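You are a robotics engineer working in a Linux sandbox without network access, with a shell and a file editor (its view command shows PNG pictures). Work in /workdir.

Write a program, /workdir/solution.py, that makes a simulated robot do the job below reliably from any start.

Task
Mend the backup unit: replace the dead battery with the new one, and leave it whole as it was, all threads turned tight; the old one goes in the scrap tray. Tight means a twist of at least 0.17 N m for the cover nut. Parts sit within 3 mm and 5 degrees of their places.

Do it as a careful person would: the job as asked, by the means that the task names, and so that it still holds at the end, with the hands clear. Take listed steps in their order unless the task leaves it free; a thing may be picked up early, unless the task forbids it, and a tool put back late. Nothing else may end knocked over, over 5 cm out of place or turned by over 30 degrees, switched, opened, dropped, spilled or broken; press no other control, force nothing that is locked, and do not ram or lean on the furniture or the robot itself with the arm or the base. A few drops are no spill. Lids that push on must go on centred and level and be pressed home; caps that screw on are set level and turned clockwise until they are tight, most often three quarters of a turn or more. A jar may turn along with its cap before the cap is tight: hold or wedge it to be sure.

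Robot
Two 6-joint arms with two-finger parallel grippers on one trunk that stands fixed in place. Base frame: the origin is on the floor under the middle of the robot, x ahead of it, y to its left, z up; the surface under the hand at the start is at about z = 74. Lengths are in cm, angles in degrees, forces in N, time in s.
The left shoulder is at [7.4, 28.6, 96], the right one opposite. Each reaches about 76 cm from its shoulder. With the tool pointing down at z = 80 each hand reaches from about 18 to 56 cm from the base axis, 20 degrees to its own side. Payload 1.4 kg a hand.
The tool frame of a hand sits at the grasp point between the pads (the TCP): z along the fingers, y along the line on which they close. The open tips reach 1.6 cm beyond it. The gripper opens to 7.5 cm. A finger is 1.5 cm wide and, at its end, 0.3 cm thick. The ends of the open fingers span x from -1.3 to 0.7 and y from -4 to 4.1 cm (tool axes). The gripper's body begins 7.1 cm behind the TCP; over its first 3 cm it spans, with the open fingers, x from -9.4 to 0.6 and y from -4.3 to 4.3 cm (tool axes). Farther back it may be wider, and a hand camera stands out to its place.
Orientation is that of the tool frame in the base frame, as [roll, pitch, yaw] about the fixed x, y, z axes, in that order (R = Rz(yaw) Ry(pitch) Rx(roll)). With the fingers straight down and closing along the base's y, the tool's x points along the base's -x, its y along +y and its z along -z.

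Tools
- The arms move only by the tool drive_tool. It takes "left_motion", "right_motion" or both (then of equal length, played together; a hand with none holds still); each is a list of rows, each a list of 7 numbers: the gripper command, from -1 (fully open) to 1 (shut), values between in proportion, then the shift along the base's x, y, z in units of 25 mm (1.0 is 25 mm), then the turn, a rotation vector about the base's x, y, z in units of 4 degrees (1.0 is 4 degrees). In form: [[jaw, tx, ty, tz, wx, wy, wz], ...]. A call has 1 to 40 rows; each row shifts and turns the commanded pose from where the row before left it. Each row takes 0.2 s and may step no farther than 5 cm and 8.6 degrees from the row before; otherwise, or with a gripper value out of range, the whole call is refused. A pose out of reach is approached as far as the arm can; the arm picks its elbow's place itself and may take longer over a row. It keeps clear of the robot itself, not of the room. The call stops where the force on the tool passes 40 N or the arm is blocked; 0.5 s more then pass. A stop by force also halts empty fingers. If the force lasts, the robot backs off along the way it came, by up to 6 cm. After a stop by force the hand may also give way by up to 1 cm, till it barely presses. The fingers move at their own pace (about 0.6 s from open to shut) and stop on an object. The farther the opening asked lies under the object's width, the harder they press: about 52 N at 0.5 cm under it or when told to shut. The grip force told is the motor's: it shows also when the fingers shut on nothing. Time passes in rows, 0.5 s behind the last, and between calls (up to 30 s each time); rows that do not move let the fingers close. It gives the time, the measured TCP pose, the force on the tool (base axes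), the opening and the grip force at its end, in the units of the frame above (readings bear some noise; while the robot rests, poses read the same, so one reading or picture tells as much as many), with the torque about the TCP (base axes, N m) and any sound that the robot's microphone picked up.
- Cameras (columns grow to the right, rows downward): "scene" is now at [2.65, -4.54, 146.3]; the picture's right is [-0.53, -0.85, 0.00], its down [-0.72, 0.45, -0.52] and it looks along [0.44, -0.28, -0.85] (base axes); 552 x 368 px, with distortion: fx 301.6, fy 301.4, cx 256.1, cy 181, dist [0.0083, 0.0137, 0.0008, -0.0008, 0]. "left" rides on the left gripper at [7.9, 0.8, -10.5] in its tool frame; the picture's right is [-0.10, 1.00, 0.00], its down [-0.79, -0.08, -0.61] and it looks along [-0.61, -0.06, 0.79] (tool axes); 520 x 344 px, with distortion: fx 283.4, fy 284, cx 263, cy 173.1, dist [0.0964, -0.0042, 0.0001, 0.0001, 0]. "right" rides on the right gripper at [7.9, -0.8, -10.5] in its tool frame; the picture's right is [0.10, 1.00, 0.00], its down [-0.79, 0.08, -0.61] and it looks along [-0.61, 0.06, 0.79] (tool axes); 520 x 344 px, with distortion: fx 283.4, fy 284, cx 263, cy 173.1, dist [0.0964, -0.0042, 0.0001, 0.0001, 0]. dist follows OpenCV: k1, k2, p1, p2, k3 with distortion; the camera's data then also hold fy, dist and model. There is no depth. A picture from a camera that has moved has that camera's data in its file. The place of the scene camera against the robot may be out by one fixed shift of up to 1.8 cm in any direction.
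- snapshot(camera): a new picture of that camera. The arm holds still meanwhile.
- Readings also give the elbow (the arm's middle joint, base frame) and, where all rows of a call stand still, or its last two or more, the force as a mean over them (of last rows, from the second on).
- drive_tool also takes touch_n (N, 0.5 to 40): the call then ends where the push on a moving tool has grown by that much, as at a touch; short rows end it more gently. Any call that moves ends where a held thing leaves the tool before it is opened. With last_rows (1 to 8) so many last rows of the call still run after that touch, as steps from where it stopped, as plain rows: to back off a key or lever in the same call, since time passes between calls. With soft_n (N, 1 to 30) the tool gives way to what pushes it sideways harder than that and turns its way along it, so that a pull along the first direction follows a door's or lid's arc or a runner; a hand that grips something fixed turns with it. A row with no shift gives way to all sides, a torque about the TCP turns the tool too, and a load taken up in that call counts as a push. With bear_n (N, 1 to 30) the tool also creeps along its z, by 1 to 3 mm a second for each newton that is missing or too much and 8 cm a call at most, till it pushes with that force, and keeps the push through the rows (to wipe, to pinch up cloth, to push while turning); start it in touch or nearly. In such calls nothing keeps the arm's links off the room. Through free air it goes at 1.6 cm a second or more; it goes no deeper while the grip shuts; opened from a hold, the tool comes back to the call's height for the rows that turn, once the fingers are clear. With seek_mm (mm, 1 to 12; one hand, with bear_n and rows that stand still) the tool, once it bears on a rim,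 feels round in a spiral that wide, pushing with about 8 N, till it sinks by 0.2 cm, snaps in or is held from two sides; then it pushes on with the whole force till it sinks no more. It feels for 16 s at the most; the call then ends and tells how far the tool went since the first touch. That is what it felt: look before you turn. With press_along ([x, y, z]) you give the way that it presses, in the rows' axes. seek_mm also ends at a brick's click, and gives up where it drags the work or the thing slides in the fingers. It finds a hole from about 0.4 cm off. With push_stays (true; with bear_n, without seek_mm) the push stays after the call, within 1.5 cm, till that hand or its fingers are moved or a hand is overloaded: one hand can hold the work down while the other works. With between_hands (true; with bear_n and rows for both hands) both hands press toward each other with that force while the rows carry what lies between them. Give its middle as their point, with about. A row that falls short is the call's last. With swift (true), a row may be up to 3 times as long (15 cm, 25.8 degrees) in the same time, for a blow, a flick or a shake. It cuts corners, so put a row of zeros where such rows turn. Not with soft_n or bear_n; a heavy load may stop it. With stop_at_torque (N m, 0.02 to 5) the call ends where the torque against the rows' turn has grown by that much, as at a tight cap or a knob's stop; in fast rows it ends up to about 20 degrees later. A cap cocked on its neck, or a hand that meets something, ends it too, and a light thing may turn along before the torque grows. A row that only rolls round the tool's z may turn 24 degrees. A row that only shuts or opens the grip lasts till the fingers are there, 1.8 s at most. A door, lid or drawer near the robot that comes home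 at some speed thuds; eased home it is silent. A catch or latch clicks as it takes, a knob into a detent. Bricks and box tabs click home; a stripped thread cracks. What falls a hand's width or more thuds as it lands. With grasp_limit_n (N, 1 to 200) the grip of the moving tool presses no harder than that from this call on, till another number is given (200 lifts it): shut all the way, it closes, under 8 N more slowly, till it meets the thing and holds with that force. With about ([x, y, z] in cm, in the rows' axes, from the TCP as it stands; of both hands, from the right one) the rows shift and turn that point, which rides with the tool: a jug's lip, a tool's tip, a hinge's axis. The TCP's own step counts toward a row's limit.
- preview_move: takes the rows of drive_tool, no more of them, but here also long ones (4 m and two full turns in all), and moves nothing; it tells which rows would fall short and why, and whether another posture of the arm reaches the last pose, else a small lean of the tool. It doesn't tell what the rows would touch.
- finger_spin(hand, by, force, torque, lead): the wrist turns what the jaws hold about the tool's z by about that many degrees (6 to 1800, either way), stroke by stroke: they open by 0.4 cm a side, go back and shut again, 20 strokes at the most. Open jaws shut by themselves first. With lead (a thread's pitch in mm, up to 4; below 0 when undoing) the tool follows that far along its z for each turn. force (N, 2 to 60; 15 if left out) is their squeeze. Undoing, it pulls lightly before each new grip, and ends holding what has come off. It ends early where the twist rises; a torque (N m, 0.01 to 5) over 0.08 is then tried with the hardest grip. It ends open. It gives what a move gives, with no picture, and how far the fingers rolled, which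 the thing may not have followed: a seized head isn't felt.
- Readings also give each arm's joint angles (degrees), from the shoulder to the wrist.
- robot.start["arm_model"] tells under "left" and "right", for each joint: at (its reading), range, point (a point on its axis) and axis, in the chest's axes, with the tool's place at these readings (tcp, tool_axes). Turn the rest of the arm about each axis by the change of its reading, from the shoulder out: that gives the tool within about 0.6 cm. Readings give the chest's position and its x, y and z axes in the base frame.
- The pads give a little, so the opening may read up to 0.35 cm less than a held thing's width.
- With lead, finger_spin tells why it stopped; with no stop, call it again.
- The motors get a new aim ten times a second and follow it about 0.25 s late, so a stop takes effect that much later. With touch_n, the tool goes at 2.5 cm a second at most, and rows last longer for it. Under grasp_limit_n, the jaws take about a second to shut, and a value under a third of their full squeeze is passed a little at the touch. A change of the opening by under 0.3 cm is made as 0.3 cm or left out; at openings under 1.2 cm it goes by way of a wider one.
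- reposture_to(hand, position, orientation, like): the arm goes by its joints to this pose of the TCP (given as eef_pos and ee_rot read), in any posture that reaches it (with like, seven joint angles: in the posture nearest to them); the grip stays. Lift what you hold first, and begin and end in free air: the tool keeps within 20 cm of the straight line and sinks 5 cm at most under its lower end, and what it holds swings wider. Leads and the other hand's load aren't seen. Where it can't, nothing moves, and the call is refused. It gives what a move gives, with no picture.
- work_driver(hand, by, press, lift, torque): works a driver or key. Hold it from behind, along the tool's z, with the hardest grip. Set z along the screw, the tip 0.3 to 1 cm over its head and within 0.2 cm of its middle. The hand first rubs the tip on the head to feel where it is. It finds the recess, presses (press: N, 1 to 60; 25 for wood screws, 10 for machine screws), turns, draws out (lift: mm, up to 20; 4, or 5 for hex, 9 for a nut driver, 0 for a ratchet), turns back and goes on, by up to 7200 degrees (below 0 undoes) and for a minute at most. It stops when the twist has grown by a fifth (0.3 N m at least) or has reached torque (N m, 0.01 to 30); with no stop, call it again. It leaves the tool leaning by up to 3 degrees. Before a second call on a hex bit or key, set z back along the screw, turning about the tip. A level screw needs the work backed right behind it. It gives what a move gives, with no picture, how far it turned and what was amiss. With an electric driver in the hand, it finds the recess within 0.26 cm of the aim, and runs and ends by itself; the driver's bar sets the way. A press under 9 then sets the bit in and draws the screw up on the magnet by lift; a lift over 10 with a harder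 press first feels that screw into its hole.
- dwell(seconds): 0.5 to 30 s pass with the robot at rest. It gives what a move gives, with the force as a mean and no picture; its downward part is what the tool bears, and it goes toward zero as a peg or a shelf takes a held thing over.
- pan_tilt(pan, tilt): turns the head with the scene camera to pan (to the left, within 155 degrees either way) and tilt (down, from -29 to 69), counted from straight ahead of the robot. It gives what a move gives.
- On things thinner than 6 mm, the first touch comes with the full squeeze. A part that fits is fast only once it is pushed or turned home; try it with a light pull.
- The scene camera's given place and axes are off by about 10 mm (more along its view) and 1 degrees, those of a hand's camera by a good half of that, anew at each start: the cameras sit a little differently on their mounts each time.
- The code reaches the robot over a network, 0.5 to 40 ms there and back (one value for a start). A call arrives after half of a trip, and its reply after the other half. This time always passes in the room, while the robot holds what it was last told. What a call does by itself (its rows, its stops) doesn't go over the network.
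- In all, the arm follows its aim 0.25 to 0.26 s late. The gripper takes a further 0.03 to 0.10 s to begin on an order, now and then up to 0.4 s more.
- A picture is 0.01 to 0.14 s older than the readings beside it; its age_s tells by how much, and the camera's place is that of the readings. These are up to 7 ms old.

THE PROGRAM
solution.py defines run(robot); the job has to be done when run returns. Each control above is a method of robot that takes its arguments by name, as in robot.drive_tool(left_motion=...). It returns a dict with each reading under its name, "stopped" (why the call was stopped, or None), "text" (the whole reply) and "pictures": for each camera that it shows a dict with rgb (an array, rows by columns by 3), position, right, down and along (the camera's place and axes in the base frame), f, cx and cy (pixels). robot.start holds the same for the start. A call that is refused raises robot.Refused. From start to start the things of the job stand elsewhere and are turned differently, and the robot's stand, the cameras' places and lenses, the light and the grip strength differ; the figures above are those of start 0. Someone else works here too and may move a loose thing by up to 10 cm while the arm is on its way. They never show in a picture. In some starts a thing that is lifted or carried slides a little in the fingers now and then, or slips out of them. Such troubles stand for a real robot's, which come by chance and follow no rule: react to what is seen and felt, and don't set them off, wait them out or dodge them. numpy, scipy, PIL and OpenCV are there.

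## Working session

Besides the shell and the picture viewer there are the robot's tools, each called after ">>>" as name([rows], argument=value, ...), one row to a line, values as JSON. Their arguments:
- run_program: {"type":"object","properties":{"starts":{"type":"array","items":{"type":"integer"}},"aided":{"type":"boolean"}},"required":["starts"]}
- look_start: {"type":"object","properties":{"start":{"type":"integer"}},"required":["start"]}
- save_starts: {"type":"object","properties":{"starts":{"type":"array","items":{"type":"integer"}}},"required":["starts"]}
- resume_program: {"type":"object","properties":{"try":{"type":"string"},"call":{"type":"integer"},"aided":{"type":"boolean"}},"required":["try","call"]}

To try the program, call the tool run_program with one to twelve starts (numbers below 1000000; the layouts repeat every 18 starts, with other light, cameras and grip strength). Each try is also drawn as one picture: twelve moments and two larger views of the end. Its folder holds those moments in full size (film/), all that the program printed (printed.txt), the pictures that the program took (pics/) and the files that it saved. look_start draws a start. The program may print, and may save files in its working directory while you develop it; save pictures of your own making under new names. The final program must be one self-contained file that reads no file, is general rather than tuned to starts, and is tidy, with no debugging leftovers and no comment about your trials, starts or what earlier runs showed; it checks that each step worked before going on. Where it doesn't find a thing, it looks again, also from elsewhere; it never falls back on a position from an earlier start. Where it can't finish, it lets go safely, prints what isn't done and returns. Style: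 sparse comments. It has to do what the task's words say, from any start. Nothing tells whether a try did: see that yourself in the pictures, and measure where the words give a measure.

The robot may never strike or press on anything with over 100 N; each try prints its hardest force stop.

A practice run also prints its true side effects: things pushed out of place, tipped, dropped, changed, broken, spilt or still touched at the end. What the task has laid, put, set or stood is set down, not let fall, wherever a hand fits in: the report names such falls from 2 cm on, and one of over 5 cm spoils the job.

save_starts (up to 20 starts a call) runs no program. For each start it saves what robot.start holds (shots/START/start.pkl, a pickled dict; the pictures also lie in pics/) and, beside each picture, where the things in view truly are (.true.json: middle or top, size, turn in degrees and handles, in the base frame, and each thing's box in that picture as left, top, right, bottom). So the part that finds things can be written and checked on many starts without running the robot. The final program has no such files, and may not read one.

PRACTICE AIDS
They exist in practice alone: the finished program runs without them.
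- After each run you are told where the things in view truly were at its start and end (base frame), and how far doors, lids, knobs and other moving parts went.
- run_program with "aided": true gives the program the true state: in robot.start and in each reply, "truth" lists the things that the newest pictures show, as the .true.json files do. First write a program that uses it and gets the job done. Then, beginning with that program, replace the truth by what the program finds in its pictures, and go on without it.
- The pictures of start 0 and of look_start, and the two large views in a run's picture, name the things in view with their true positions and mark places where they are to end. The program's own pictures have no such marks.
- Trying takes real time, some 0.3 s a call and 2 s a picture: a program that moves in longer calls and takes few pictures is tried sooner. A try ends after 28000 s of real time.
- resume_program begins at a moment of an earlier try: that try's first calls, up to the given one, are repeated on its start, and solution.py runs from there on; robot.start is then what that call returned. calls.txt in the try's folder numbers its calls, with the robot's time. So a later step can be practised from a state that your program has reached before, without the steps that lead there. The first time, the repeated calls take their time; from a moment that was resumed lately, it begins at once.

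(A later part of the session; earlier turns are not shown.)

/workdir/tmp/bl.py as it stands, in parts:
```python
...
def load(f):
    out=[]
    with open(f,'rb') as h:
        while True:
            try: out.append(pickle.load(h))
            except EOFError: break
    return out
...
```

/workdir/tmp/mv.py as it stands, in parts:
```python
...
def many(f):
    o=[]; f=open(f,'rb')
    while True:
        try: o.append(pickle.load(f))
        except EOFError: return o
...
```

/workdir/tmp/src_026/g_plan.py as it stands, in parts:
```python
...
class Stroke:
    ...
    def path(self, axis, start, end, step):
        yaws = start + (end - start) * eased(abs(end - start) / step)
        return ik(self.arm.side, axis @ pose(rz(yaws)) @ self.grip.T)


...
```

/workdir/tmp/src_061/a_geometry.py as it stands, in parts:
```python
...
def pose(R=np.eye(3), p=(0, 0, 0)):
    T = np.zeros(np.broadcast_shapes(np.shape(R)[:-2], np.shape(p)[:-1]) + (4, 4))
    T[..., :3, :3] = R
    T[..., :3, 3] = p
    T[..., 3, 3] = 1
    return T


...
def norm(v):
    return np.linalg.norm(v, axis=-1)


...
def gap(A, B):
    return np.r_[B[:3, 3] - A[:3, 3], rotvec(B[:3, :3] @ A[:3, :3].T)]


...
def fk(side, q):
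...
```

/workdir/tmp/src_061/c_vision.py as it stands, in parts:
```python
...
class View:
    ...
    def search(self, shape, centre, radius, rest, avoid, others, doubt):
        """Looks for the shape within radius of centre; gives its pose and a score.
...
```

```bash
cd /workdir && cat > tmp/g5.py <<'E'
import glob,re,numpy as np
np.set_printoptions(precision=2,suppress=True,linewidth=200)
rows=[]
for f in sorted(glob.glob('/workdir/runs/0[3-9]*/log.txt')):
    if int(f.split('/')[-2][:3])<33: continue
    first=False; contact=False
    for l in open(f):
        w=l.split()
        if len(w)<3: continue
        if w[2]=='lift': first=True; contact=False
        if w[2] in('landed','rubbed','press'): contact=True
        if w[2]=='gauge':
            m=re.search(r'gauge (\D+) fit (\S+) (\d+) in tool \[(.*?)\]',l)
            g=np.array([float(x) for x in m.group(4).split()])
            rows.append((f.split('/')[-2],w[0],m.group(1),float(m.group(2)),int(m.group(3)),first,contact,g)); first=False; contact=False
print(len(rows))
for name,sel in (('first',lambda r:r[5]),('later',lambda r:not r[5] and not r[6])):
    R=[r for r in rows if sel(r)]
    big=[r for r in R if np.hypot(r[7][0],r[7][2])>.25 or abs(r[7][4])>2.5]
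    print(name,len(R),len(big))
    if name=='later':
        for r in big: print(r[0],r[1],r[2],r[3],r[4],r[7])
    for t in ('battery','nut','cover','bar','bridge'):
        G=np.array([r[7] for r in R if t in r[2]]); print(t,len(G),'med',np.median(G,0),'mad',1.48*np.median(abs(G-np.median(G,0)),0))
E
python tmp/g5.py | cut -c1-140 | head -80
```

```text
1655
first 673 115
battery 188 med [-0.06  0.   -0.05 -0.01 -0.17 -0.04] mad [0.13 0.01 0.13 0.19 0.43 0.26]
nut 195 med [-0.03  0.   -0.04  0.    0.09  0.  ] mad [0.1  0.   0.09 0.03 0.34 0.01]
cover 96 med [-0.02  0.   -0.09 -0.07 -0.08  0.02] mad [0.09 0.01 0.08 0.18 0.21 0.19]
bar 98 med [-0.04  0.01 -0.07 -0.07  0.2   0.06] mad [0.1  0.01 0.09 0.25 0.67 0.22]
bridge 96 med [-0.04  0.   -0.09  0.05 -0.16  0.  ] mad [0.11 0.   0.13 0.15 1.03 0.31]
later 961 27
035_start42 345 dead battery 0.77 167 [ 0.1   0.    0.1   0.06 -3.03 -0.14]
035_start42 388 contact bridge 0.84 155 [-0.04 -0.   -0.12  0.14 -2.57 -0.02]
035_start45 374 cover 0.98 319 [ 0.19  0.    0.18  0.33 -0.44 -0.02]
035_start48 293 dead battery 0.71 167 [ 0.21 -0.01  0.28  0.35 -3.17 -0.59]
035_start51 341 clamp bar 0.7 231 [ 0.14  0.01  0.1  -0.09 -2.73  0.06]
035_start57 375 new battery 0.42 76 [-0.26 -0.    0.11 -0.09 -0.74  0.04]
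036_start61 387 clamp bar 0.77 231 [ 0.13 -0.   -0.03  0.02 -3.04  0.05]
036_start61 512 right nut 0.56 46 [ 0.05  0.   -0.09  0.   -4.16 -0.  ]
036_start64 264 contact bridge 0.43 160 [-0.01  0.01  0.23 -0.09  3.41  0.23]
039_start68 440 cover 0.9 280 [ 0.46 -0.    0.52 -0.18 -0.89 -0.02]
057_start114 235 right nut 0.93 44 [ 0.13  0.    0.27  0.02 -0.9  -0.01]
057_start115 387 contact bridge 0.89 163 [ 0.23  0.    0.07  0.07 -3.66 -0.3 ]
057_start115 411 clamp bar 0.78 232 [ 0.12 -0.   -0.01 -0.1  -2.55 -0.07]
057_start117 265 dead battery 0.71 178 [ 0.17 -0.01  0.29 -0.06 -2.67 -0.07]
057_start119 198 cover 0.95 362 [ 0.73 -0.01  0.77 -0.08 -1.7   0.31]
057_start119 332 clamp bar 0.71 230 [ 0.14 -0.   -0.01 -0.03 -3.49 -0.04]
057_start122 495 clamp bar 0.75 230 [ 0.13  0.   -0.01  0.13 -3.27  0.01]
057_start129 393 contact bridge 0.89 162 [ 0.39  0.   -0.06 -0.11 -0.51  0.67]
061_start132 237 right nut 0.96 46 [ 0.17  0.01  0.22  0.03 -1.47 -0.  ]
061_start132 314 dead battery 0.78 155 [ 0.19 -0.01  0.26 -0.16 -2.65 -0.24]
061_start133 301 clamp bar 0.61 233 [-0.15  0.    0.05 -0.15  3.67 -0.16]
061_start133 417 clamp bar 0.76 235 [ 0.16  0.01 -0.03  0.04 -3.62  0.14]
061_start136 425 cover 0.97 330 [ 0.22 -0.    0.38 -0.05 -0.26  0.14]
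061_start137 283 new battery 0.42 98 [ 0.31 -0.03 -0.34 -0.5   0.1  -1.44]
061_start138 363 new battery 0.63 190 [ 0.   -0.    0.13  0.17  4.28 -0.17]
061_start139 396 cover 0.97 340 [ 0.38  0.    0.56  0.18 -0.99 -0.  ]
061_start140 396 new battery 0.4 82 [ 1.12  0.11 -1.45  0.82  1.72  2.23]
battery 237 med [ 0.    0.    0.    0.01  0.01 -0.01] mad [0.01 0.   0.03 0.13 0.22 0.12]
nut 290 med [ 0.01  0.   -0.01 -0.01  0.09  0.  ] mad [0.01 0.   0.01 0.03 0.19 0.01]
cover 143 med [0. 0. 0. 0. 0. 0.] mad [0.   0.   0.   0.03 0.03 0.01]
bar 148 med [ 0.    0.    0.    0.   -0.08  0.  ] mad [0.01 0.   0.01 0.09 0.47 0.07]
bridge 143 med [ 0.    0.   -0.02  0.06 -0.1   0.03] mad [0.01 0.   0.09 0.1  1.35 0.06]
```

```bash
cd /workdir && awk '($1>=40 && $1<=56)||($1>=255 && $1<=290)' runs/061_start141/log.txt | grep -vE "nudged" | cut -c1-200 | sed 's/  */ /g' | head -70; grep -E "offset|head error" runs/061_start141/log.txt | sed 's/  */ /g' | cut -c1-250 | awk 'NR==7||NR>=12'
```

```text
40 76 snap 12 right
40 76 calibration view 0.88 [ 0.06 0.16 -0. -0.15 -0.21 -0.19]
40 76 offset [ 0.57 0.29 0.15 4.49 2.49 3.25 1.71 -0.84 -0.01 -0.19 -0.13 0.1 -0. 0.01 -0. ] rms [0.78 0.41 0.52 0.51 0.45 0.29] err [-0.13 -0.72 0.05 0.15]
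41 79 travel right 0 0 [ 46. 19. 114. -2. 79. -9.] miss [ 0.08 -0.08 0.12 0.1 0.32 -0.31]
42 79 snap 13 right
42 79 calibration view 0.74 [ 0.06 0.08 0.12 -0.18 0.1 -0.27]
42 79 offset [ 0.58 0.22 0.23 4.46 2.34 3.31 1.74 -0.88 -0.09 -0.28 -0.25 0.11 -0. 0.01 -0. ] rms [0.62 0.45 0.44 0.49 0.39 0.35] err [-0.13 -0.72 0.05 0.15]
42 79 head error [0.51 0.09 0. ]
43 82 travel right 0 0 [17. 56. 47. 57. 90. 2.] miss [-0. 0.06 0.37 -0.22 -0.29 -0.1 ]
44 82 snap 14 right
44 82 see scrap tray 0.40 fit 0.55 252 like 0.48 [ 1.38 -0.62 0.17 0.38 -0.34 0.68] err [-0.32 -0.97 0.17 0.62]
44 82 see scrap tray 1.50 fit 0.62 262 like 0.50 [ 1.74 -0.34 0.03 -0.44 0.26 0.6 ] err [ 0.05 -0.68 0.03 0.54]
45 87 travel right 0 0 [-55. -5. 92. 75. 90. 0.] miss [ 0.22 0.39 -0.61 0.6 -0.37 -0.41]
46 91 travel left 0 0 [20. 50. 63. 37. 92. 4.] miss [-0. 0.74 -1.16 0.76 0.13 0.19]
47 91 snap 15 left
47 91 see new battery 0.40 fit 0.86 419 like 0.82 [ 1.58 -0.01 0.15 0.07 -0.06 -0.76] err [ 0.23 -0.75 0.15 0.34]
47 91 === STEP 1 bring the new battery within reach cpu 15
47 91 route new battery l x0.0 yaw-0 lean48/0 ->(36,46,90) c11.5 ; l x0.0 yaw-0 lean10/0 ->(44,18,-97) c11.5
49 97 travel left 0 1 [ 14. 69. 41. 26. 69. -20.] miss [-0.01 -0.42 3.06 -1.42 -0.04 -0.03]
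50 97 snap 16 left
50 97 see new battery 0.40 fit 0.54 159 like 0.71 [ 0.29 -0.07 0.26 -0.3 -0.42 -0.18] err [ 0.5 -0.8 0.26 0.15]
50 97 see new battery 1.50 fit 0.35 90 like 0.46 [ 1.14 -1.9 1.9 0.38 0.62 -1.4 ] err [ 1.41 -2.66 1.9 -1.06]
50 97 TROUBLE the new battery is not where it was
51 103 travel left 2 0 [-55. -5. 92. 75. 90. 0.] miss [-0.02 0.19 -0.06 0.04 -0.22 -0.24]
53 104 snap 17 scene
53 104 spot new battery 0.70 (array([68.14, 8.88, 73.68]), np.float64(-44.0)) err [-1.26 -0.83 -0.32 -0.1 ]
53 104 route new battery l x1.5 yaw-0 lean48/0 ->(44,18,-97) c7.5
53 104 route dead battery r x0.0 yaw180 lean40/0 ->(66,-13,-139) c5.4
53 104 route cover l x0.0 yaw-0 lean8/0 ->(34,40,60) c4.9
53 104 === STEP 2 take off the left nut cpu 22
53 104 stroke left 15 -15 200 90
55 116 travel left 0 0 [ 6. 24. 94. 66. 75. -106.] miss [ 0.05 0.04 0.58 -0.58 -0.06 0.14]
56 116 snap 18 left
56 116 see backup unit 0.40 fit 0.96 513 like 0.62 [-0.02 -0.08 -0.01 -0.09 -0.02 0. ] err [-0.14 -0.81 0.04 0.14]
255 496 snap 42 right
255 496 see dead battery 0.40 fit 0.77 203 like 0.79 [ 0.09 0.03 0.05 -0.32 0.18 -0.24] err [ 0.29 -0.52 0.05 0.09]
255 496 === STEP 8 fit the new battery cpu 31
255 496 route new battery l x1.5 yaw-0 lean48/0 ->(44,18,-97) c7.5
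257 502 travel right 1 0 [-55. -5. 92. 75. 90. 0.] miss [ 0.01 0.56 -1.09 1.02 -0.33 -0.39]
258 508 travel left 0 1 [ 16. 69. 42. 25. 69. -20.] miss [ 0.09 0.38 -0.43 -0.54 0.09 0.03]
259 508 snap 43 left
259 508 see new battery 0.40 fit 0.86 181 like 0.70 [ 1.92 -0.18 0.23 -0.32 -0.31 0.23] err [ 0.64 -0.98 0.22 0.12]
259 508 TROUBLE the new battery is out of reach
259 508 route new battery l x-3.0 yaw-0 lean40/0 ->(63,16,-30) c13.3 ; l x0.0 yaw-0 lean30/0 ->(44,18,-97) c13.3
261 511 travel left 1 1 [ 14. 71. 33. 40. 71. -24.] miss [-0.1 0.82 0.19 0.26 -0.04 0.08]
262 511 snap 44 left
262 511 see new battery 0.40 fit 0.23 204 like 0.51 [ 0.36 1.08 0.08 0.15 -0.02 2.03] err [1.01 0.08 0.08 2.15]
262 511 see new battery 1.50 fit 0.73 202 like 0.68 [ 1.15 -0.34 1.41 -0.64 -1.33 0.06] err [ 1.74 -1.31 1.41 0.17]
262 511 TROUBLE the new battery is out of reach
262 511 route new battery l x-1.5 yaw-0 lean48/0 ->(62,18,-60) c14.8 ; l x0.0 yaw-0 lean30/0 ->(44,18,-97) c14.8
264 514 travel left 2 1 [ 14. 71. 37. 28. 68. -21.] miss [-0.04 0.35 -0.62 -0.12 -0.13 -0.02]
265 514 snap 45 left
265 514 see new battery 0.40 fit 0.76 176 like 0.57 [-0.86 0.35 0.34 -0.06 -0.08 -0.07] err [ 0.94 -0.99 0.34 0.1 ]
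267 517 reach new battery [ 0.05 0. 0.1 0.05 -0.19 -0.03]
268 519 closed 4.28 [-0.1 -0.03 0.18 -0.17 0.23 -0.12]
269 522 STOPPED stopped in row 9 (left hand): the arm was blocked; the commanded pose is now the measured one
269 522 lift new battery [ 1.84 -0.67 3.37 -2.03 -5.99 -0.49] [ 2.1 -0.6 -2.4]
270 522 snap 46 left
270 522 gauge new battery fit 0.63 56 in tool [ 0.22 -0.01 -0.44 0.02 -1.33 0.07] width 4.28 [29.87 24.94 18.77]
271 524 travel left 1 0 [ 3. 49. 78. 24. 52. -47.] miss [-0.37 0.43 -1.87 -2.32 -2.51 1.62]
272 524 snap 47 left
272 524 gauge new battery fit 0.82 53 in tool [ 0.01 0. -0.03 -0.25 0.44 0.26] width 4.28 [45.48 39.45 39.45]
274 530 put new battery 0.20 [ 0.2 -0.25 0.5 -1.83 -0.31 0.09] [-0.2 -0.4 -0.4]
278 534 snap 48 left
278 534 see new battery 0.40 fit 0.85 122 like 0.70 [ 0.08 -0.1 0.24 0.18 -0.05 0.95] err [ 0.2 -0.89 0.24 0.03]
278 534 route new battery l x0.0 yaw-0 lean30/0 ->(44,18,-97) c3.0
280 537 travel left 0 1 [ 8. 60. 51. 49. 67. -46.] miss [-0.73 -1.02 -1.87 -0.53 -3.1 -1.2 ]
281 537 snap 49 left
281 537 see new battery 0.40 fit 0.92 148 like 0.75 [ 0.15 -0.06 0.1 -0.08 -0.21 -0.17] err [ 0.34 -0.94 0.1 -0.14]
286 545 reach new battery [-0.39 0.17 -1.21 0.71 1.41 0.54]
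31 58 offset [-0. -0.26 0.28 4.7 -0.53 1.56 1.74 -0.4 -0.42 0.12 -0.13 0. -0.51 -0.09 0.69] rms [0.39 0.41 0.42 0.46 0.19 0.26] err [-0.13 -0.73 0.05 0.15]
42 79 offset [ 0.58 0.22 0.23 4.46 2.34 3.31 1.74 -0.88 -0.09 -0.28 -0.25 0.11 -0. 0.01 -0. ] rms [0.62 0.45 0.44 0.49 0.39 0.35] err [-0.13 -0.72 0.05 0.15]
42 79 head error [0.51 0.09 0. ]
```

```bash
cd /workdir/tmp && python mv.py 2 1.5 61:141:16 61:141:43 61:141:44 61:141:45; awk '($1>=286 && $1<=310)' ../runs/061_start141/log.txt | grep -vE "nudged|snap" | cut -c1-200 | sed 's/  */ /g' | head -20
```

```text
286 545 reach new battery [-0.39 0.17 -1.21 0.71 1.41 0.54]
287 546 TROUBLE the fingers are held off the new battery
287 546 route new battery l x-1.5 yaw-0 lean30/0 ->(44,18,-97) c4.4
289 548 travel left 0 1 [ 7. 57. 56. 48. 67. -48.] miss [-0.12 -1.11 -1.87 0.17 0.02 -0.74]
290 548 see new battery 0.40 fit 0.91 179 like 0.66 [-0.15 0.01 0.02 -0.13 -0.11 0.11] err [ 0.19 -0.92 0.02 -0.04]
295 555 reach new battery [-0.68 0.1 -1.36 0.14 1.77 0.07]
296 557 TROUBLE the fingers are held off the new battery
296 557 route new battery l x-3.0 yaw-0 lean20/0 ->(44,18,-97) c4.7
298 559 travel left 0 1 [ 8. 63. 44. 61. 75. -49.] miss [-0.02 0.25 -3.04 1.53 -0.73 -0.55]
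299 559 see new battery 0.40 fit 0.83 217 like 0.73 [ 0.35 0.08 0.2 -0.05 0.06 0.17] err [ 0.56 -0.85 0.2 0.13]
304 567 reach new battery [ 0.08 0. -0.42 0. -0.2 -0.18]
305 568 closed 4.31 [-0.08 0. 0.64 -0.04 0.29 0.18]
306 570 lift new battery [-0.62 -0.01 -2.2 -0.17 1.87 0.24] [-14.9 2.6 -7.5]
307 570 gauge new battery fit 0.77 186 in tool [ 0.18 0.01 0.29 -0.1 1.36 0.7 ] width 4.31 [132.62 113.27 116.27]
308 574 travel left 0 3 [ 10. 27. 98. 54. 69. -87.] miss [-0.69 1.85 -5.47 4.32 -1.47 -1.21]
309 574 gauge new battery fit 0.62 190 in tool [ 0.06 0.01 0.14 -0.1 -1.95 0.19] width 4.31 [83.88 73.36 73.27]
309 574 see backup unit 0.40 fit 0.65 408 like 0.70 [-0.06 -0.35 0.07 -0.14 -0.02 0.15] err [-0.19 -0.8 0.12 0.07]
```

View /workdir/tmp/a.png

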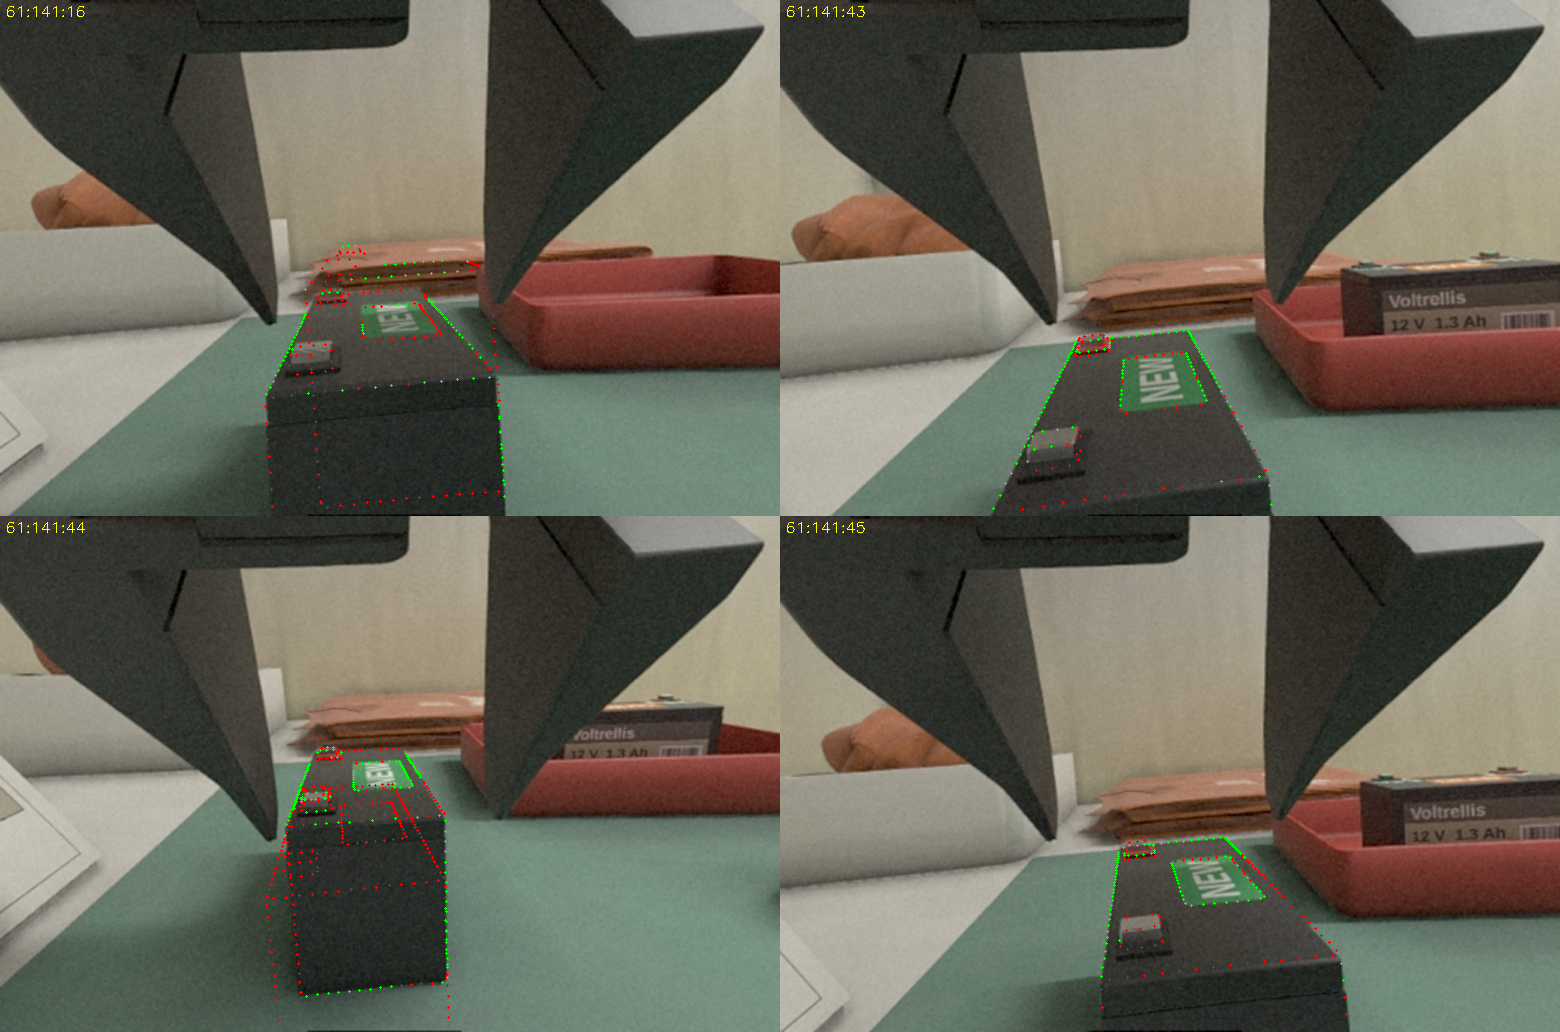

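```bash
cd /workdir/tmp && cat > g6.py <<'E'
from mv import *
n=0;rows=[]
for f in sorted(glob.glob('/workdir/runs/061_*/snap*.pkl'))+sorted(glob.glob('/workdir/runs/057_*/snap*.pkl')):
    e=pickle.load(open(f,'rb'))
    if e['cam']=='scene' or 'raw' not in e: continue
    s=1 if e['cam']=='left' else -1; r=e['r']
    T=pose(Rotation.from_euler('xyz',r[e['cam']+'_ee_rot'],degrees=True).as_matrix(),r[e['cam']+'_eef_pos'])
    g=gap(fk(s,e['raw']),T); rows.append((norm(g[:3]),f[14:],g,e['raw'],e['pic'].get('age_s')))
d=np.array([r[0] for r in rows]); print(len(d),np.percentile(d,[50,90,99]))
for r in sorted(rows,key=lambda r:-r[0])[:14]: print(r[1],r[2],r[3].round(),r[4])
E
python g6.py
```

```text
1880 [0.   0.   0.01]
057_start122/snap057.pkl [-0.01 -0.    0.   -0.   -0.07  0.02] [-1. 73. 44.  7. 75. -6.] 0.098
061_start138/snap003.pkl [-0.01  0.01  0.   -0.02 -0.02 -0.06] [  5.  -6. 147.  -5.  82.  -6.] 0.02
061_start141/snap045.pkl [-0.01  0.    0.   -0.01 -0.08  0.02] [ 14.  72.  36.  23.  68. -23.] 0.021
057_start113/snap017.pkl [ 0.01  0.   -0.   -0.04  0.04  0.01] [ 27.  70.  44.  15. 114.  18.] 0.042
057_start113/snap060.pkl [-0.01 -0.01  0.    0.06 -0.04  0.03] [-46.  62.  51.  42.  66. -43.] 0.027
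061_start137/snap055.pkl [-0.    0.    0.01  0.    0.05 -0.01] [ 30.  14. 136. -10.  79. -12.] 0.017
061_start131/snap065.pkl [ 0.01  0.   -0.   -0.03  0.07 -0.01] [-12.  63.  47.  30.  92.   2.] 0.044
057_start122/snap021.pkl [-0.01 -0.    0.    0.01 -0.01  0.  ] [ 30.  69.  65. -10. 108. -77.] 0.109
057_start119/snap051.pkl [ 0.   -0.   -0.01  0.05 -0.03 -0.01] [-33.   7. 143.  21.  51. -75.] 0.044
057_start124/snap067.pkl [-0.01 -0.    0.    0.01 -0.05 -0.  ] [-22.  58.  54.  30.  75. -18.] 0.049
061_start132/snap013.pkl [-0.01 -0.    0.    0.02  0.02 -0.02] [ 41.  40.  80.  10.  76. -10.] 0.042
057_start122/snap035.pkl [-0.01 -0.    0.    0.02 -0.04  0.01] [ 14.  74.  42.  15.  50. -28.] 0.093
057_start115/snap025.pkl [ 0.01 -0.   -0.   -0.03  0.05  0.  ] [ 7. 65. 66.  6. 77. 81.] 0.034
057_start114/snap039.pkl [-0.01 -0.    0.    0.   -0.06  0.03] [-10.  62.  66.  -3.  81.  -4.] 0.052
```

```bash
cd /workdir/tmp && cat > g7.py <<'E'
from mv import *
import re
rows=[]
for d in sorted(glob.glob('/workdir/runs/0[3-9]*')):
    if int(d.split('/')[-1][:3])<35 or not os.path.exists(d+'/log.txt'): continue
    n=None
    for l in open(d+'/log.txt'):
        w=l.split()
        if len(w)>3 and w[2]=='snap': n=int(w[3])
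        if len(w)>3 and w[2]=='see' and 'err [' in l:
            m=re.search(r'see (\D+) \S+ fit (\S+) .* err \[(.*?)\]',l)
            if not m or float(m.group(2))<.6 or 'nut' in m.group(1): continue
            err=np.array([float(x) for x in m.group(3).split()])
            if len(err)<4: continue
            try: e=pickle.load(open(d+'/snap%03d.pkl'%n,'rb'))
            except Exception: continue
            if 'raw' in e: rows.append((d[14:],n,m.group(1),err,e['raw'],e['r'][e['cam']+'_torque'],e['r'][e['cam']+'_contact_force']))
pickle.dump(rows,open('g7.pkl','wb'))
q=np.array([r[4] for r in rows]); E=np.array([r[3] for r in rows])
for a,b in ((0,30),(30,35),(35,40),(40,50),(50,70),(70,100),(100,180)):
    k=(q[:,2]>=a)&(q[:,2]<b)
    if k.any(): print(a,b,k.sum(),np.median(E[k,2]).round(2),np.percentile(abs(E[k,2]),[50,90,100]))
for r in sorted(rows,key=lambda r:-abs(r[3][2]))[:14]: print(r[0],r[1],r[2],r[3],r[4].round(),r[5],r[6])
E
python g7.py | cut -c1-200
```

```text
0 30 5 0.21 [0.21 0.57 0.58]
30 35 30 0.18 [0.17 0.43 1.41]
35 40 56 0.14 [0.15 0.32 0.49]
40 50 149 0.14 [0.17 0.3  0.59]
50 70 816 0.06 [0.11 0.26 0.55]
70 100 816 0.07 [0.09 0.23 0.58]
100 180 306 0.06 [0.07 0.15 0.23]
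061_start141 44 new battery [ 1.74 -1.31  1.41  0.17] [ 14.  72.  33.  35.  72. -25.] [-0.05, 0.05, -0.04] [-4.0, 0.5, -0.6]
035_start57 20 new battery [0.97 0.02 0.98 0.58] [  5.  73.  33.  44.  50. -52.] [-0.06, 0.04, -0.07] [-2.8, 0.2, -0.7]
036_start70 48 dead battery [ 0.62 -0.41  0.59  0.45] [ 51.  64.  47.  34. 108.  26.] [-0.09, -0.01, 0.03] [0.1, 0.5, -2.5]
036_start55 42 dead battery [ 0.83 -0.55  0.58  0.55] [ 50.  73.  28.  37.  81. -11.] [-0.1, -0.08, -0.03] [-9.0, 10.1, -0.4]
061_start133 48 contact bridge [ 0.07  0.41  0.58 -1.47] [-31.  57.  74.  -6.  73.  -1.] [0.03, 0.0, 0.06] [7.2, 4.3, -4.7]
036_start55 42 dead battery [ 0.82 -0.54  0.56  0.56] [ 50.  73.  28.  37.  81. -11.] [-0.1, -0.08, -0.03] [-9.0, 10.1, -0.4]
056_start70 0 new battery [ 0.53 -0.14  0.55 -0.19] [19. 64. 65.  3. 59. 66.] [0.04, 0.06, 0.01] [-4.8, 1.8, 2.4]
054_start70 0 new battery [ 0.52 -0.17  0.54  0.06] [19. 65. 65.  3. 59. 66.] [0.08, 0.05, 0.01] [-4.7, 1.7, 2.6]
057_start116 19 new battery [ 0.37  0.26 -0.52 -0.15] [-2. 63. 70. 14. 50. 43.] [0.12, -0.11, -0.05] [6.8, -0.3, 5.6]
061_start140 20 new battery [ 0.09  0.55 -0.52  0.99] [ 30.  68.  69.  -9. 108. -76.] [-0.01, -0.12, -0.01] [11.1, 4.2, 3.3]
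057_start125 17 new battery [ 0.11 -0.19 -0.51  0.33] [ 28.  66.  74. -11. 106. -79.] [-0.09, -0.09, 0.0] [5.7, 5.9, 5.5]
060_start125 1 new battery [ 0.01 -0.22 -0.5  -0.06] [ 28.  66.  74. -10. 106. -79.] [-0.02, -0.18, -0.02] [5.6, 5.6, 4.9]
036_start58 42 dead battery [ 0.08 -0.42  0.49  0.44] [ 60.  60.  51.  41. 120.  45.] [-0.1, -0.01, 0.0] [0.5, -0.1, -2.4]
056_start70 6 new battery [ 0.42 -0.17  0.49  0.6 ] [ 28.  71.  39.  27.  65. -22.] [-0.05, -0.07, 0.09] [-14.1, 7.6, 1.2]
```

```bash
cd /workdir/tmp && cat > g8.py <<'E'
from mv import *
for run,a,b in (('061_start141',267,312),('061_start133',51,62),('061_start133',79,98)):
    print(run)
    for m in many(f'/workdir/runs/{run}/moves3.pkl'):
        if a<=m['call']<=b:
            s=1 if m['arm']=='left' else -1
            print(m['call'],m['rows'],'F' if m['mode']['free'] else '-','p%.0f'%m['mode']['push'],'aim-T',gap(fk(s,m['raw']),m['aim']).round(1),'lag',m['lag'][:6].round(1),m['F'],'STOP' if m['stopped'] else '')
E
python g8.py | sed 's/  */ /g' | cut -c1-150
```

```text
061_start141
267 6 F p0 aim-T [-0.6 0.6 -1.5 0.3 0.9 -0.2] lag [-0.3 0.3 -0. 0. -0.1 0. ] [-5.5 0.5 2.5] 
268 1 - p0 aim-T [-0.5 0.6 -1.4 0.3 0.7 0. ] lag [-0.3 0.3 -0. 0. -0.1 0. ] [-9.6 2.4 2.6] 
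269 9 - p0 aim-T [ 3.7 -0.8 10. -4.3 -15. -1. ] lag [-0.3 0.3 -0. 0. -0.1 0. ] [ 2.1 -0.6 -2.4] STOP
271 8 F p0 aim-T [ 0.4 -0. 2.7 0.9 -4.2 -1.2] lag [0. 0. 0. 0. 0. 0.] [13.3 -0.5 -7.4] 
273 7 F p0 aim-T [ 0. -0.2 -0. 1.3 -1.2 -0.8] lag [-0.1 0. -0.1 0.3 0.2 0. ] [ 3.3 0.7 -4.4] 
274 13 F p5 aim-T [-0.8 0.2 -1.7 2.4 1.6 -0.4] lag [-0.2 0.1 -0.2 0.3 0.4 -0. ] [-0.2 -0.4 -0.4] 
275 1 - p0 aim-T [-0.3 -0.1 -0.3 0.6 0.4 -0.6] lag [-0.2 0.1 -0.2 0.3 0.4 -0. ] [ 5. -0.2 -4.6] 
276 1 - p0 aim-T [-0.7 0.3 -0.8 1.9 1.9 0.3] lag [-0.2 0.1 -0.2 0.3 0.4 -0. ] [ 0.1 -0.3 -1.8] 
277 7 F p0 aim-T [-1.3 0.7 -1.2 2.6 3.2 0.9] lag [-0.2 0.1 -0.2 0.3 0.4 -0. ] [ 8.6 0.1 -3.5] 
279 1 - p0 aim-T [-1.4 0.5 -1.2 2.6 3.3 0.7] lag [-0.3 0.2 -0.3 0.4 0.6 -0.2] [ 1.3 -0.2 -2.9] 
280 7 F p0 aim-T [-1.8 0.4 -3.4 3.8 4.9 1.1] lag [-0.3 0.2 -0.3 0.4 0.6 -0.2] [-12.3 1.6 -0.8] 
282 4 F p0 aim-T [-2. 0.4 -3.6 3.6 5.3 1.4] lag [-0.4 0.2 -0.3 0.6 0.7 -0.1] [ 5.2 -0.1 2.2] 
283 8 F p0 aim-T [-1.9 0.4 -3.6 3.6 5.1 1.5] lag [-0.4 0.2 -0.4 0.7 0.9 0. ] [2.2 0. 1.3] 
284 5 F p0 aim-T [-1.7 0.3 -3.1 3.6 4.9 1.4] lag [-0.5 0.2 -0.5 1. 1. 0.1] [-14.4 1.7 0.6] 
285 4 F p0 aim-T [-1.9 0.3 -3.5 3.5 5.3 1.4] lag [-0.5 0.2 -0.5 1.7 1.1 0.3] [-3.6 1.6 0.4] 
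286 5 F p0 aim-T [-1.8 0.4 -3.1 3.3 4.8 1.5] lag [-0.6 0.2 -0.4 2.1 1.3 0.6] [-5.2 0.6 1. ] 
287 4 F p0 aim-T [-1.6 0.3 -1.7 2.9 3.8 1.6] lag [-0.7 0.2 -0.6 2.2 1.5 0.8] [ 4.2 -0.7 -1.1] 
288 1 - p0 aim-T [-1.5 0.3 -1.6 2.9 3.6 1.6] lag [-0.7 0.3 -0.7 2.3 1.7 0.8] [-2.5 0.5 -1.8] 
289 4 F p0 aim-T [-1.5 0.7 -3.6 3.1 4.7 1.6] lag [-0.7 0.3 -0.7 2.3 1.7 0.8] [-12. 0.6 0.2] 
291 4 F p0 aim-T [-1.7 0.1 -2.3 2.6 4.1 1.5] lag [-0.9 0.2 -0.7 2.2 1.9 1. ] [9.6 0.2 0. ] 
292 6 F p0 aim-T [-2.1 0.4 -3.9 3.6 5.5 1.8] lag [-1. 0.2 -0.7 2.5 2.1 1.2] [0.4 0.3 2.7] 
293 4 F p0 aim-T [-2.1 0.3 -3.7 3.5 5.5 1.6] lag [-1. 0.3 -0.9 2.6 2.2 1.3] [6.1 0.4 1.1] 
294 4 F p0 aim-T [-2. 0.4 -3.6 3.2 5.4 1.5] lag [-1. 0.3 -1. 2.6 2.3 1.3] [-6. 0.3 1.2] 
295 4 F p0 aim-T [-1.8 0.7 -3.5 3.3 5.2 1.5] lag [-1. 0.3 -1.1 2.6 2.5 1.2] [-6.3 -0.8 0.9] 
296 4 F p0 aim-T [-1.5 0.7 -1.8 2.7 3.5 1.5] lag [-1. 0.3 -1.2 2.7 2.6 1.2] [ 4.9 0.2 -2.4] 
297 1 - p0 aim-T [-1.5 0.6 -1.7 2.7 3.4 1.4] lag [-1.1 0.3 -1.3 2.7 2.7 1.3] [-1.9 -0.3 -1.7] 
298 5 F p0 aim-T [-1.9 0.5 -3.5 4. 4.9 1.6] lag [-1.1 0.3 -1.3 2.7 2.7 1.3] [ 1.7 0.2 -0.1] 
300 3 F p0 aim-T [-1.7 0.8 -3.2 3.4 4.7 2.4] lag [-1.1 0.3 -1.4 2.8 2.8 1.3] [-15.9 1.1 -0.9] 
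301 6 F p0 aim-T [-1.3 0.6 -1.7 3. 3. 2.3] lag [-1.1 0.3 -1.4 2.8 2.7 1.5] [ 9.5 -1.9 -1.6] 
302 4 F p0 aim-T [-1.5 0.6 -1.9 2.8 3.4 2.3] lag [-1.1 0.3 -1.3 2.7 2.6 1.6] [10.3 -1.7 -0.8] 
303 4 F p0 aim-T [-2.1 0.6 -3.5 3. 5.5 1.9] lag [-1.1 0.3 -1.5 2.7 2.6 1.6] [ 1.4 -0.3 1.1] 
304 4 F p0 aim-T [-1.7 0.7 -3.3 3.5 4.4 1.5] lag [-1.1 0.3 -1.5 2.8 2.8 1.6] [-15.3 1.3 1.1] 
305 1 - p0 aim-T [-1.7 0.7 -3.3 3.5 4.4 1.5] lag [-1.1 0.3 -1.6 2.8 2.7 1.5] [-8.9 0.5 0.5] 
306 8 - p0 aim-T [-0.3 0.3 -0.1 2. -0.5 1.7] lag [-1.1 0.3 -1.6 2.8 2.7 1.5] [-14.9 2.6 -7.5] 
308 13 F p0 aim-T [-1.2 -0.2 -1.7 2.8 -0. 1.5] lag [-1.1 0.3 -1.6 2.8 2.7 1.5] [ 3. 0.1 -3.2] 
310 7 F p0 aim-T [-1.3 -0.1 -2. 3.9 0.4 1.9] lag [-1.1 0.3 -1.6 2.8 2.6 1.6] [ 1. 0.8 -3.2] 
312 1 F p0 aim-T [-1. -0.1 -1.1 3.5 -1.1 1.7] lag [-1.1 0.3 -1.6 2.8 2.6 1.6] [ 3.7 -0.4 -4.9] 
061_start133
51 6 F p0 aim-T [-0.3 -0.1 -1.2 0.3 0.9 0.3] lag [ 0.1 0. 0.1 0. -0.1 -0.1] [1.1 1.4 2.5] 
52 5 F p7 aim-T [-4.2 0.8 -7.5 2.1 12.8 1.9] lag [ 0.1 -0. 0.1 0. -0.1 0. ] [-5.1 1.2 9.1] 
53 6 F p9 aim-T [-5.8 3.4 -8.8 4.1 18.5 5.5] lag [ 0.1 -0. 0.1 0. -0.1 0. ] [-0.4 0.6 -0.4] STOP
55 1 - p0 aim-T [ 0.2 -0. 0.3 -0.2 -0.8 -0. ] lag [0. 0. 0. 0. 0. 0.] [-1.3 0.5 0.4] 
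56 8 F p0 aim-T [ 1.1 -0.2 2.9 -0.7 -4.3 -0.3] lag [0. 0. 0. 0. 0. 0.] [-4.6 -1. -0.8] 
57 1 - p0 aim-T [ 1.1 -0.2 2.8 -0.6 -4.3 -0.4] lag [-0.3 -0.1 -0.2 -0.3 -0.7 0.3] [ 0.7 0.5 -2.7] 
58 20 F p0 aim-T [ 0.4 -0.5 2.2 2.7 -1.3 0.3] lag [-0.3 -0.1 -0.2 -0.3 -0.7 0.3] [-1.5 0.3 -1.8] 
60 4 F p0 aim-T [-0.1 0. -0.5 1.1 0.4 -0.3] lag [0. 0. 0. 0. 0. 0.] [-8.3 3.8 -1.7] 
62 1 - p0 aim-T [-0.1 0. -0.6 1. 0.5 -0.1] lag [ 0.1 0.1 0.2 0.3 -0.4 -0. ] [ 1.4 -0.1 0.6] 
061_start133
79 6 F p0 aim-T [ 0. -0.3 -0.4 0.1 -0.3 0.2] lag [-0. 0. 0.1 0.1 -0. 0. ] [-5.2 1.4 2.5] 
80 6 F p7 aim-T [-4.3 0.6 -7.6 1.7 13.5 1.6] lag [-0. -0. 0.2 0.1 -0.3 -0. ] [-3.6 2. 8.5] 
81 5 F p10 aim-T [ -6.7 2.7 -10.1 2.8 21.3 4.7] lag [-0. -0. 0.2 0.1 -0.3 -0. ] [-1. -0.4 -0.1] STOP
83 1 - p0 aim-T [ 0.2 0. 0.3 -0.1 -1. -0. ] lag [0. 0. 0. 0. 0. 0.] [-0.9 0. 0.3] 
84 8 F p0 aim-T [ 0.5 -0.1 2.1 -0.4 -2.5 -0.2] lag [0. 0. 0. 0. 0. 0.] [ 5.4 -1.3 -2.9] 
85 1 - p0 aim-T [ 0.7 -0.2 2.3 -0.3 -3.3 -0.4] lag [ 0.1 -0.1 0.2 -0.2 -0.3 0.2] [ 3.1 -0.1 -3.2] 
86 21 F p0 aim-T [ 0.5 -0.6 2. 2.9 -1.6 -0. ] lag [ 0.1 -0.1 0.2 -0.2 -0.3 0.2] [ 8.1 -0.2 -0.1] 
88 1 - p0 aim-T [ 0.5 -0.6 2. 2.7 -1.6 -0.2] lag [ 0.1 -0.1 0.3 0. -0.4 0.2] [ 8. -2.1 0.2] 
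89 10 F p0 aim-T [ 0.9 -0.2 0.7 1.8 -2.8 0.9] lag [ 0.1 -0.1 0.3 0. -0.4 0.2] [-10.5 0. 1.5] 
91 3 F p0 aim-T [ 0.9 -0.7 2.7 2.1 -3.8 1. ] lag [ 0.2 -0.2 0.4 0.4 -0.7 0.4] [11.8 -0.1 -2.8] 
92 5 F p0 aim-T [ 0.7 -0.7 0.5 2.3 -2.8 1.3] lag [ 0.3 -0.3 0.5 0.7 -0.9 0.5] [-7.1 0.9 3.2] 
93 3 F p0 aim-T [ 1. -0.6 2.9 2.2 -4.1 1.2] lag [ 0.2 -0.4 0.5 1.3 -1.1 0.9] [ 4.6 -0.3 -1.8] 
94 4 F p0 aim-T [ 1.3 -0.7 3.1 1.9 -4.3 1.3] lag [ 0.3 -0.4 0.7 1.4 -1.3 1.1] [ 4.5 0.2 -2.9] 
95 3 F p0 aim-T [ 0.9 -0.6 2.6 2. -3.2 1.1] lag [ 0.3 -0.4 0.8 1.7 -1.2 1.2] [16.6 -0.9 -4.4] 
96 1 - p0 aim-T [ 1. -0.7 2.6 1.9 -3.5 1.1] lag [ 0.3 -0.4 0.8 1.7 -1.2 1.2] [ 2.5 -0.8 0.1] 
97 9 - p0 aim-T [ 3.1 -1.5 9.5 -0.6 -13.6 -0.7] lag [ 0.3 -0.4 0.8 1.7 -1.2 1.2] [-2.2 0.3 -8.8] 
```

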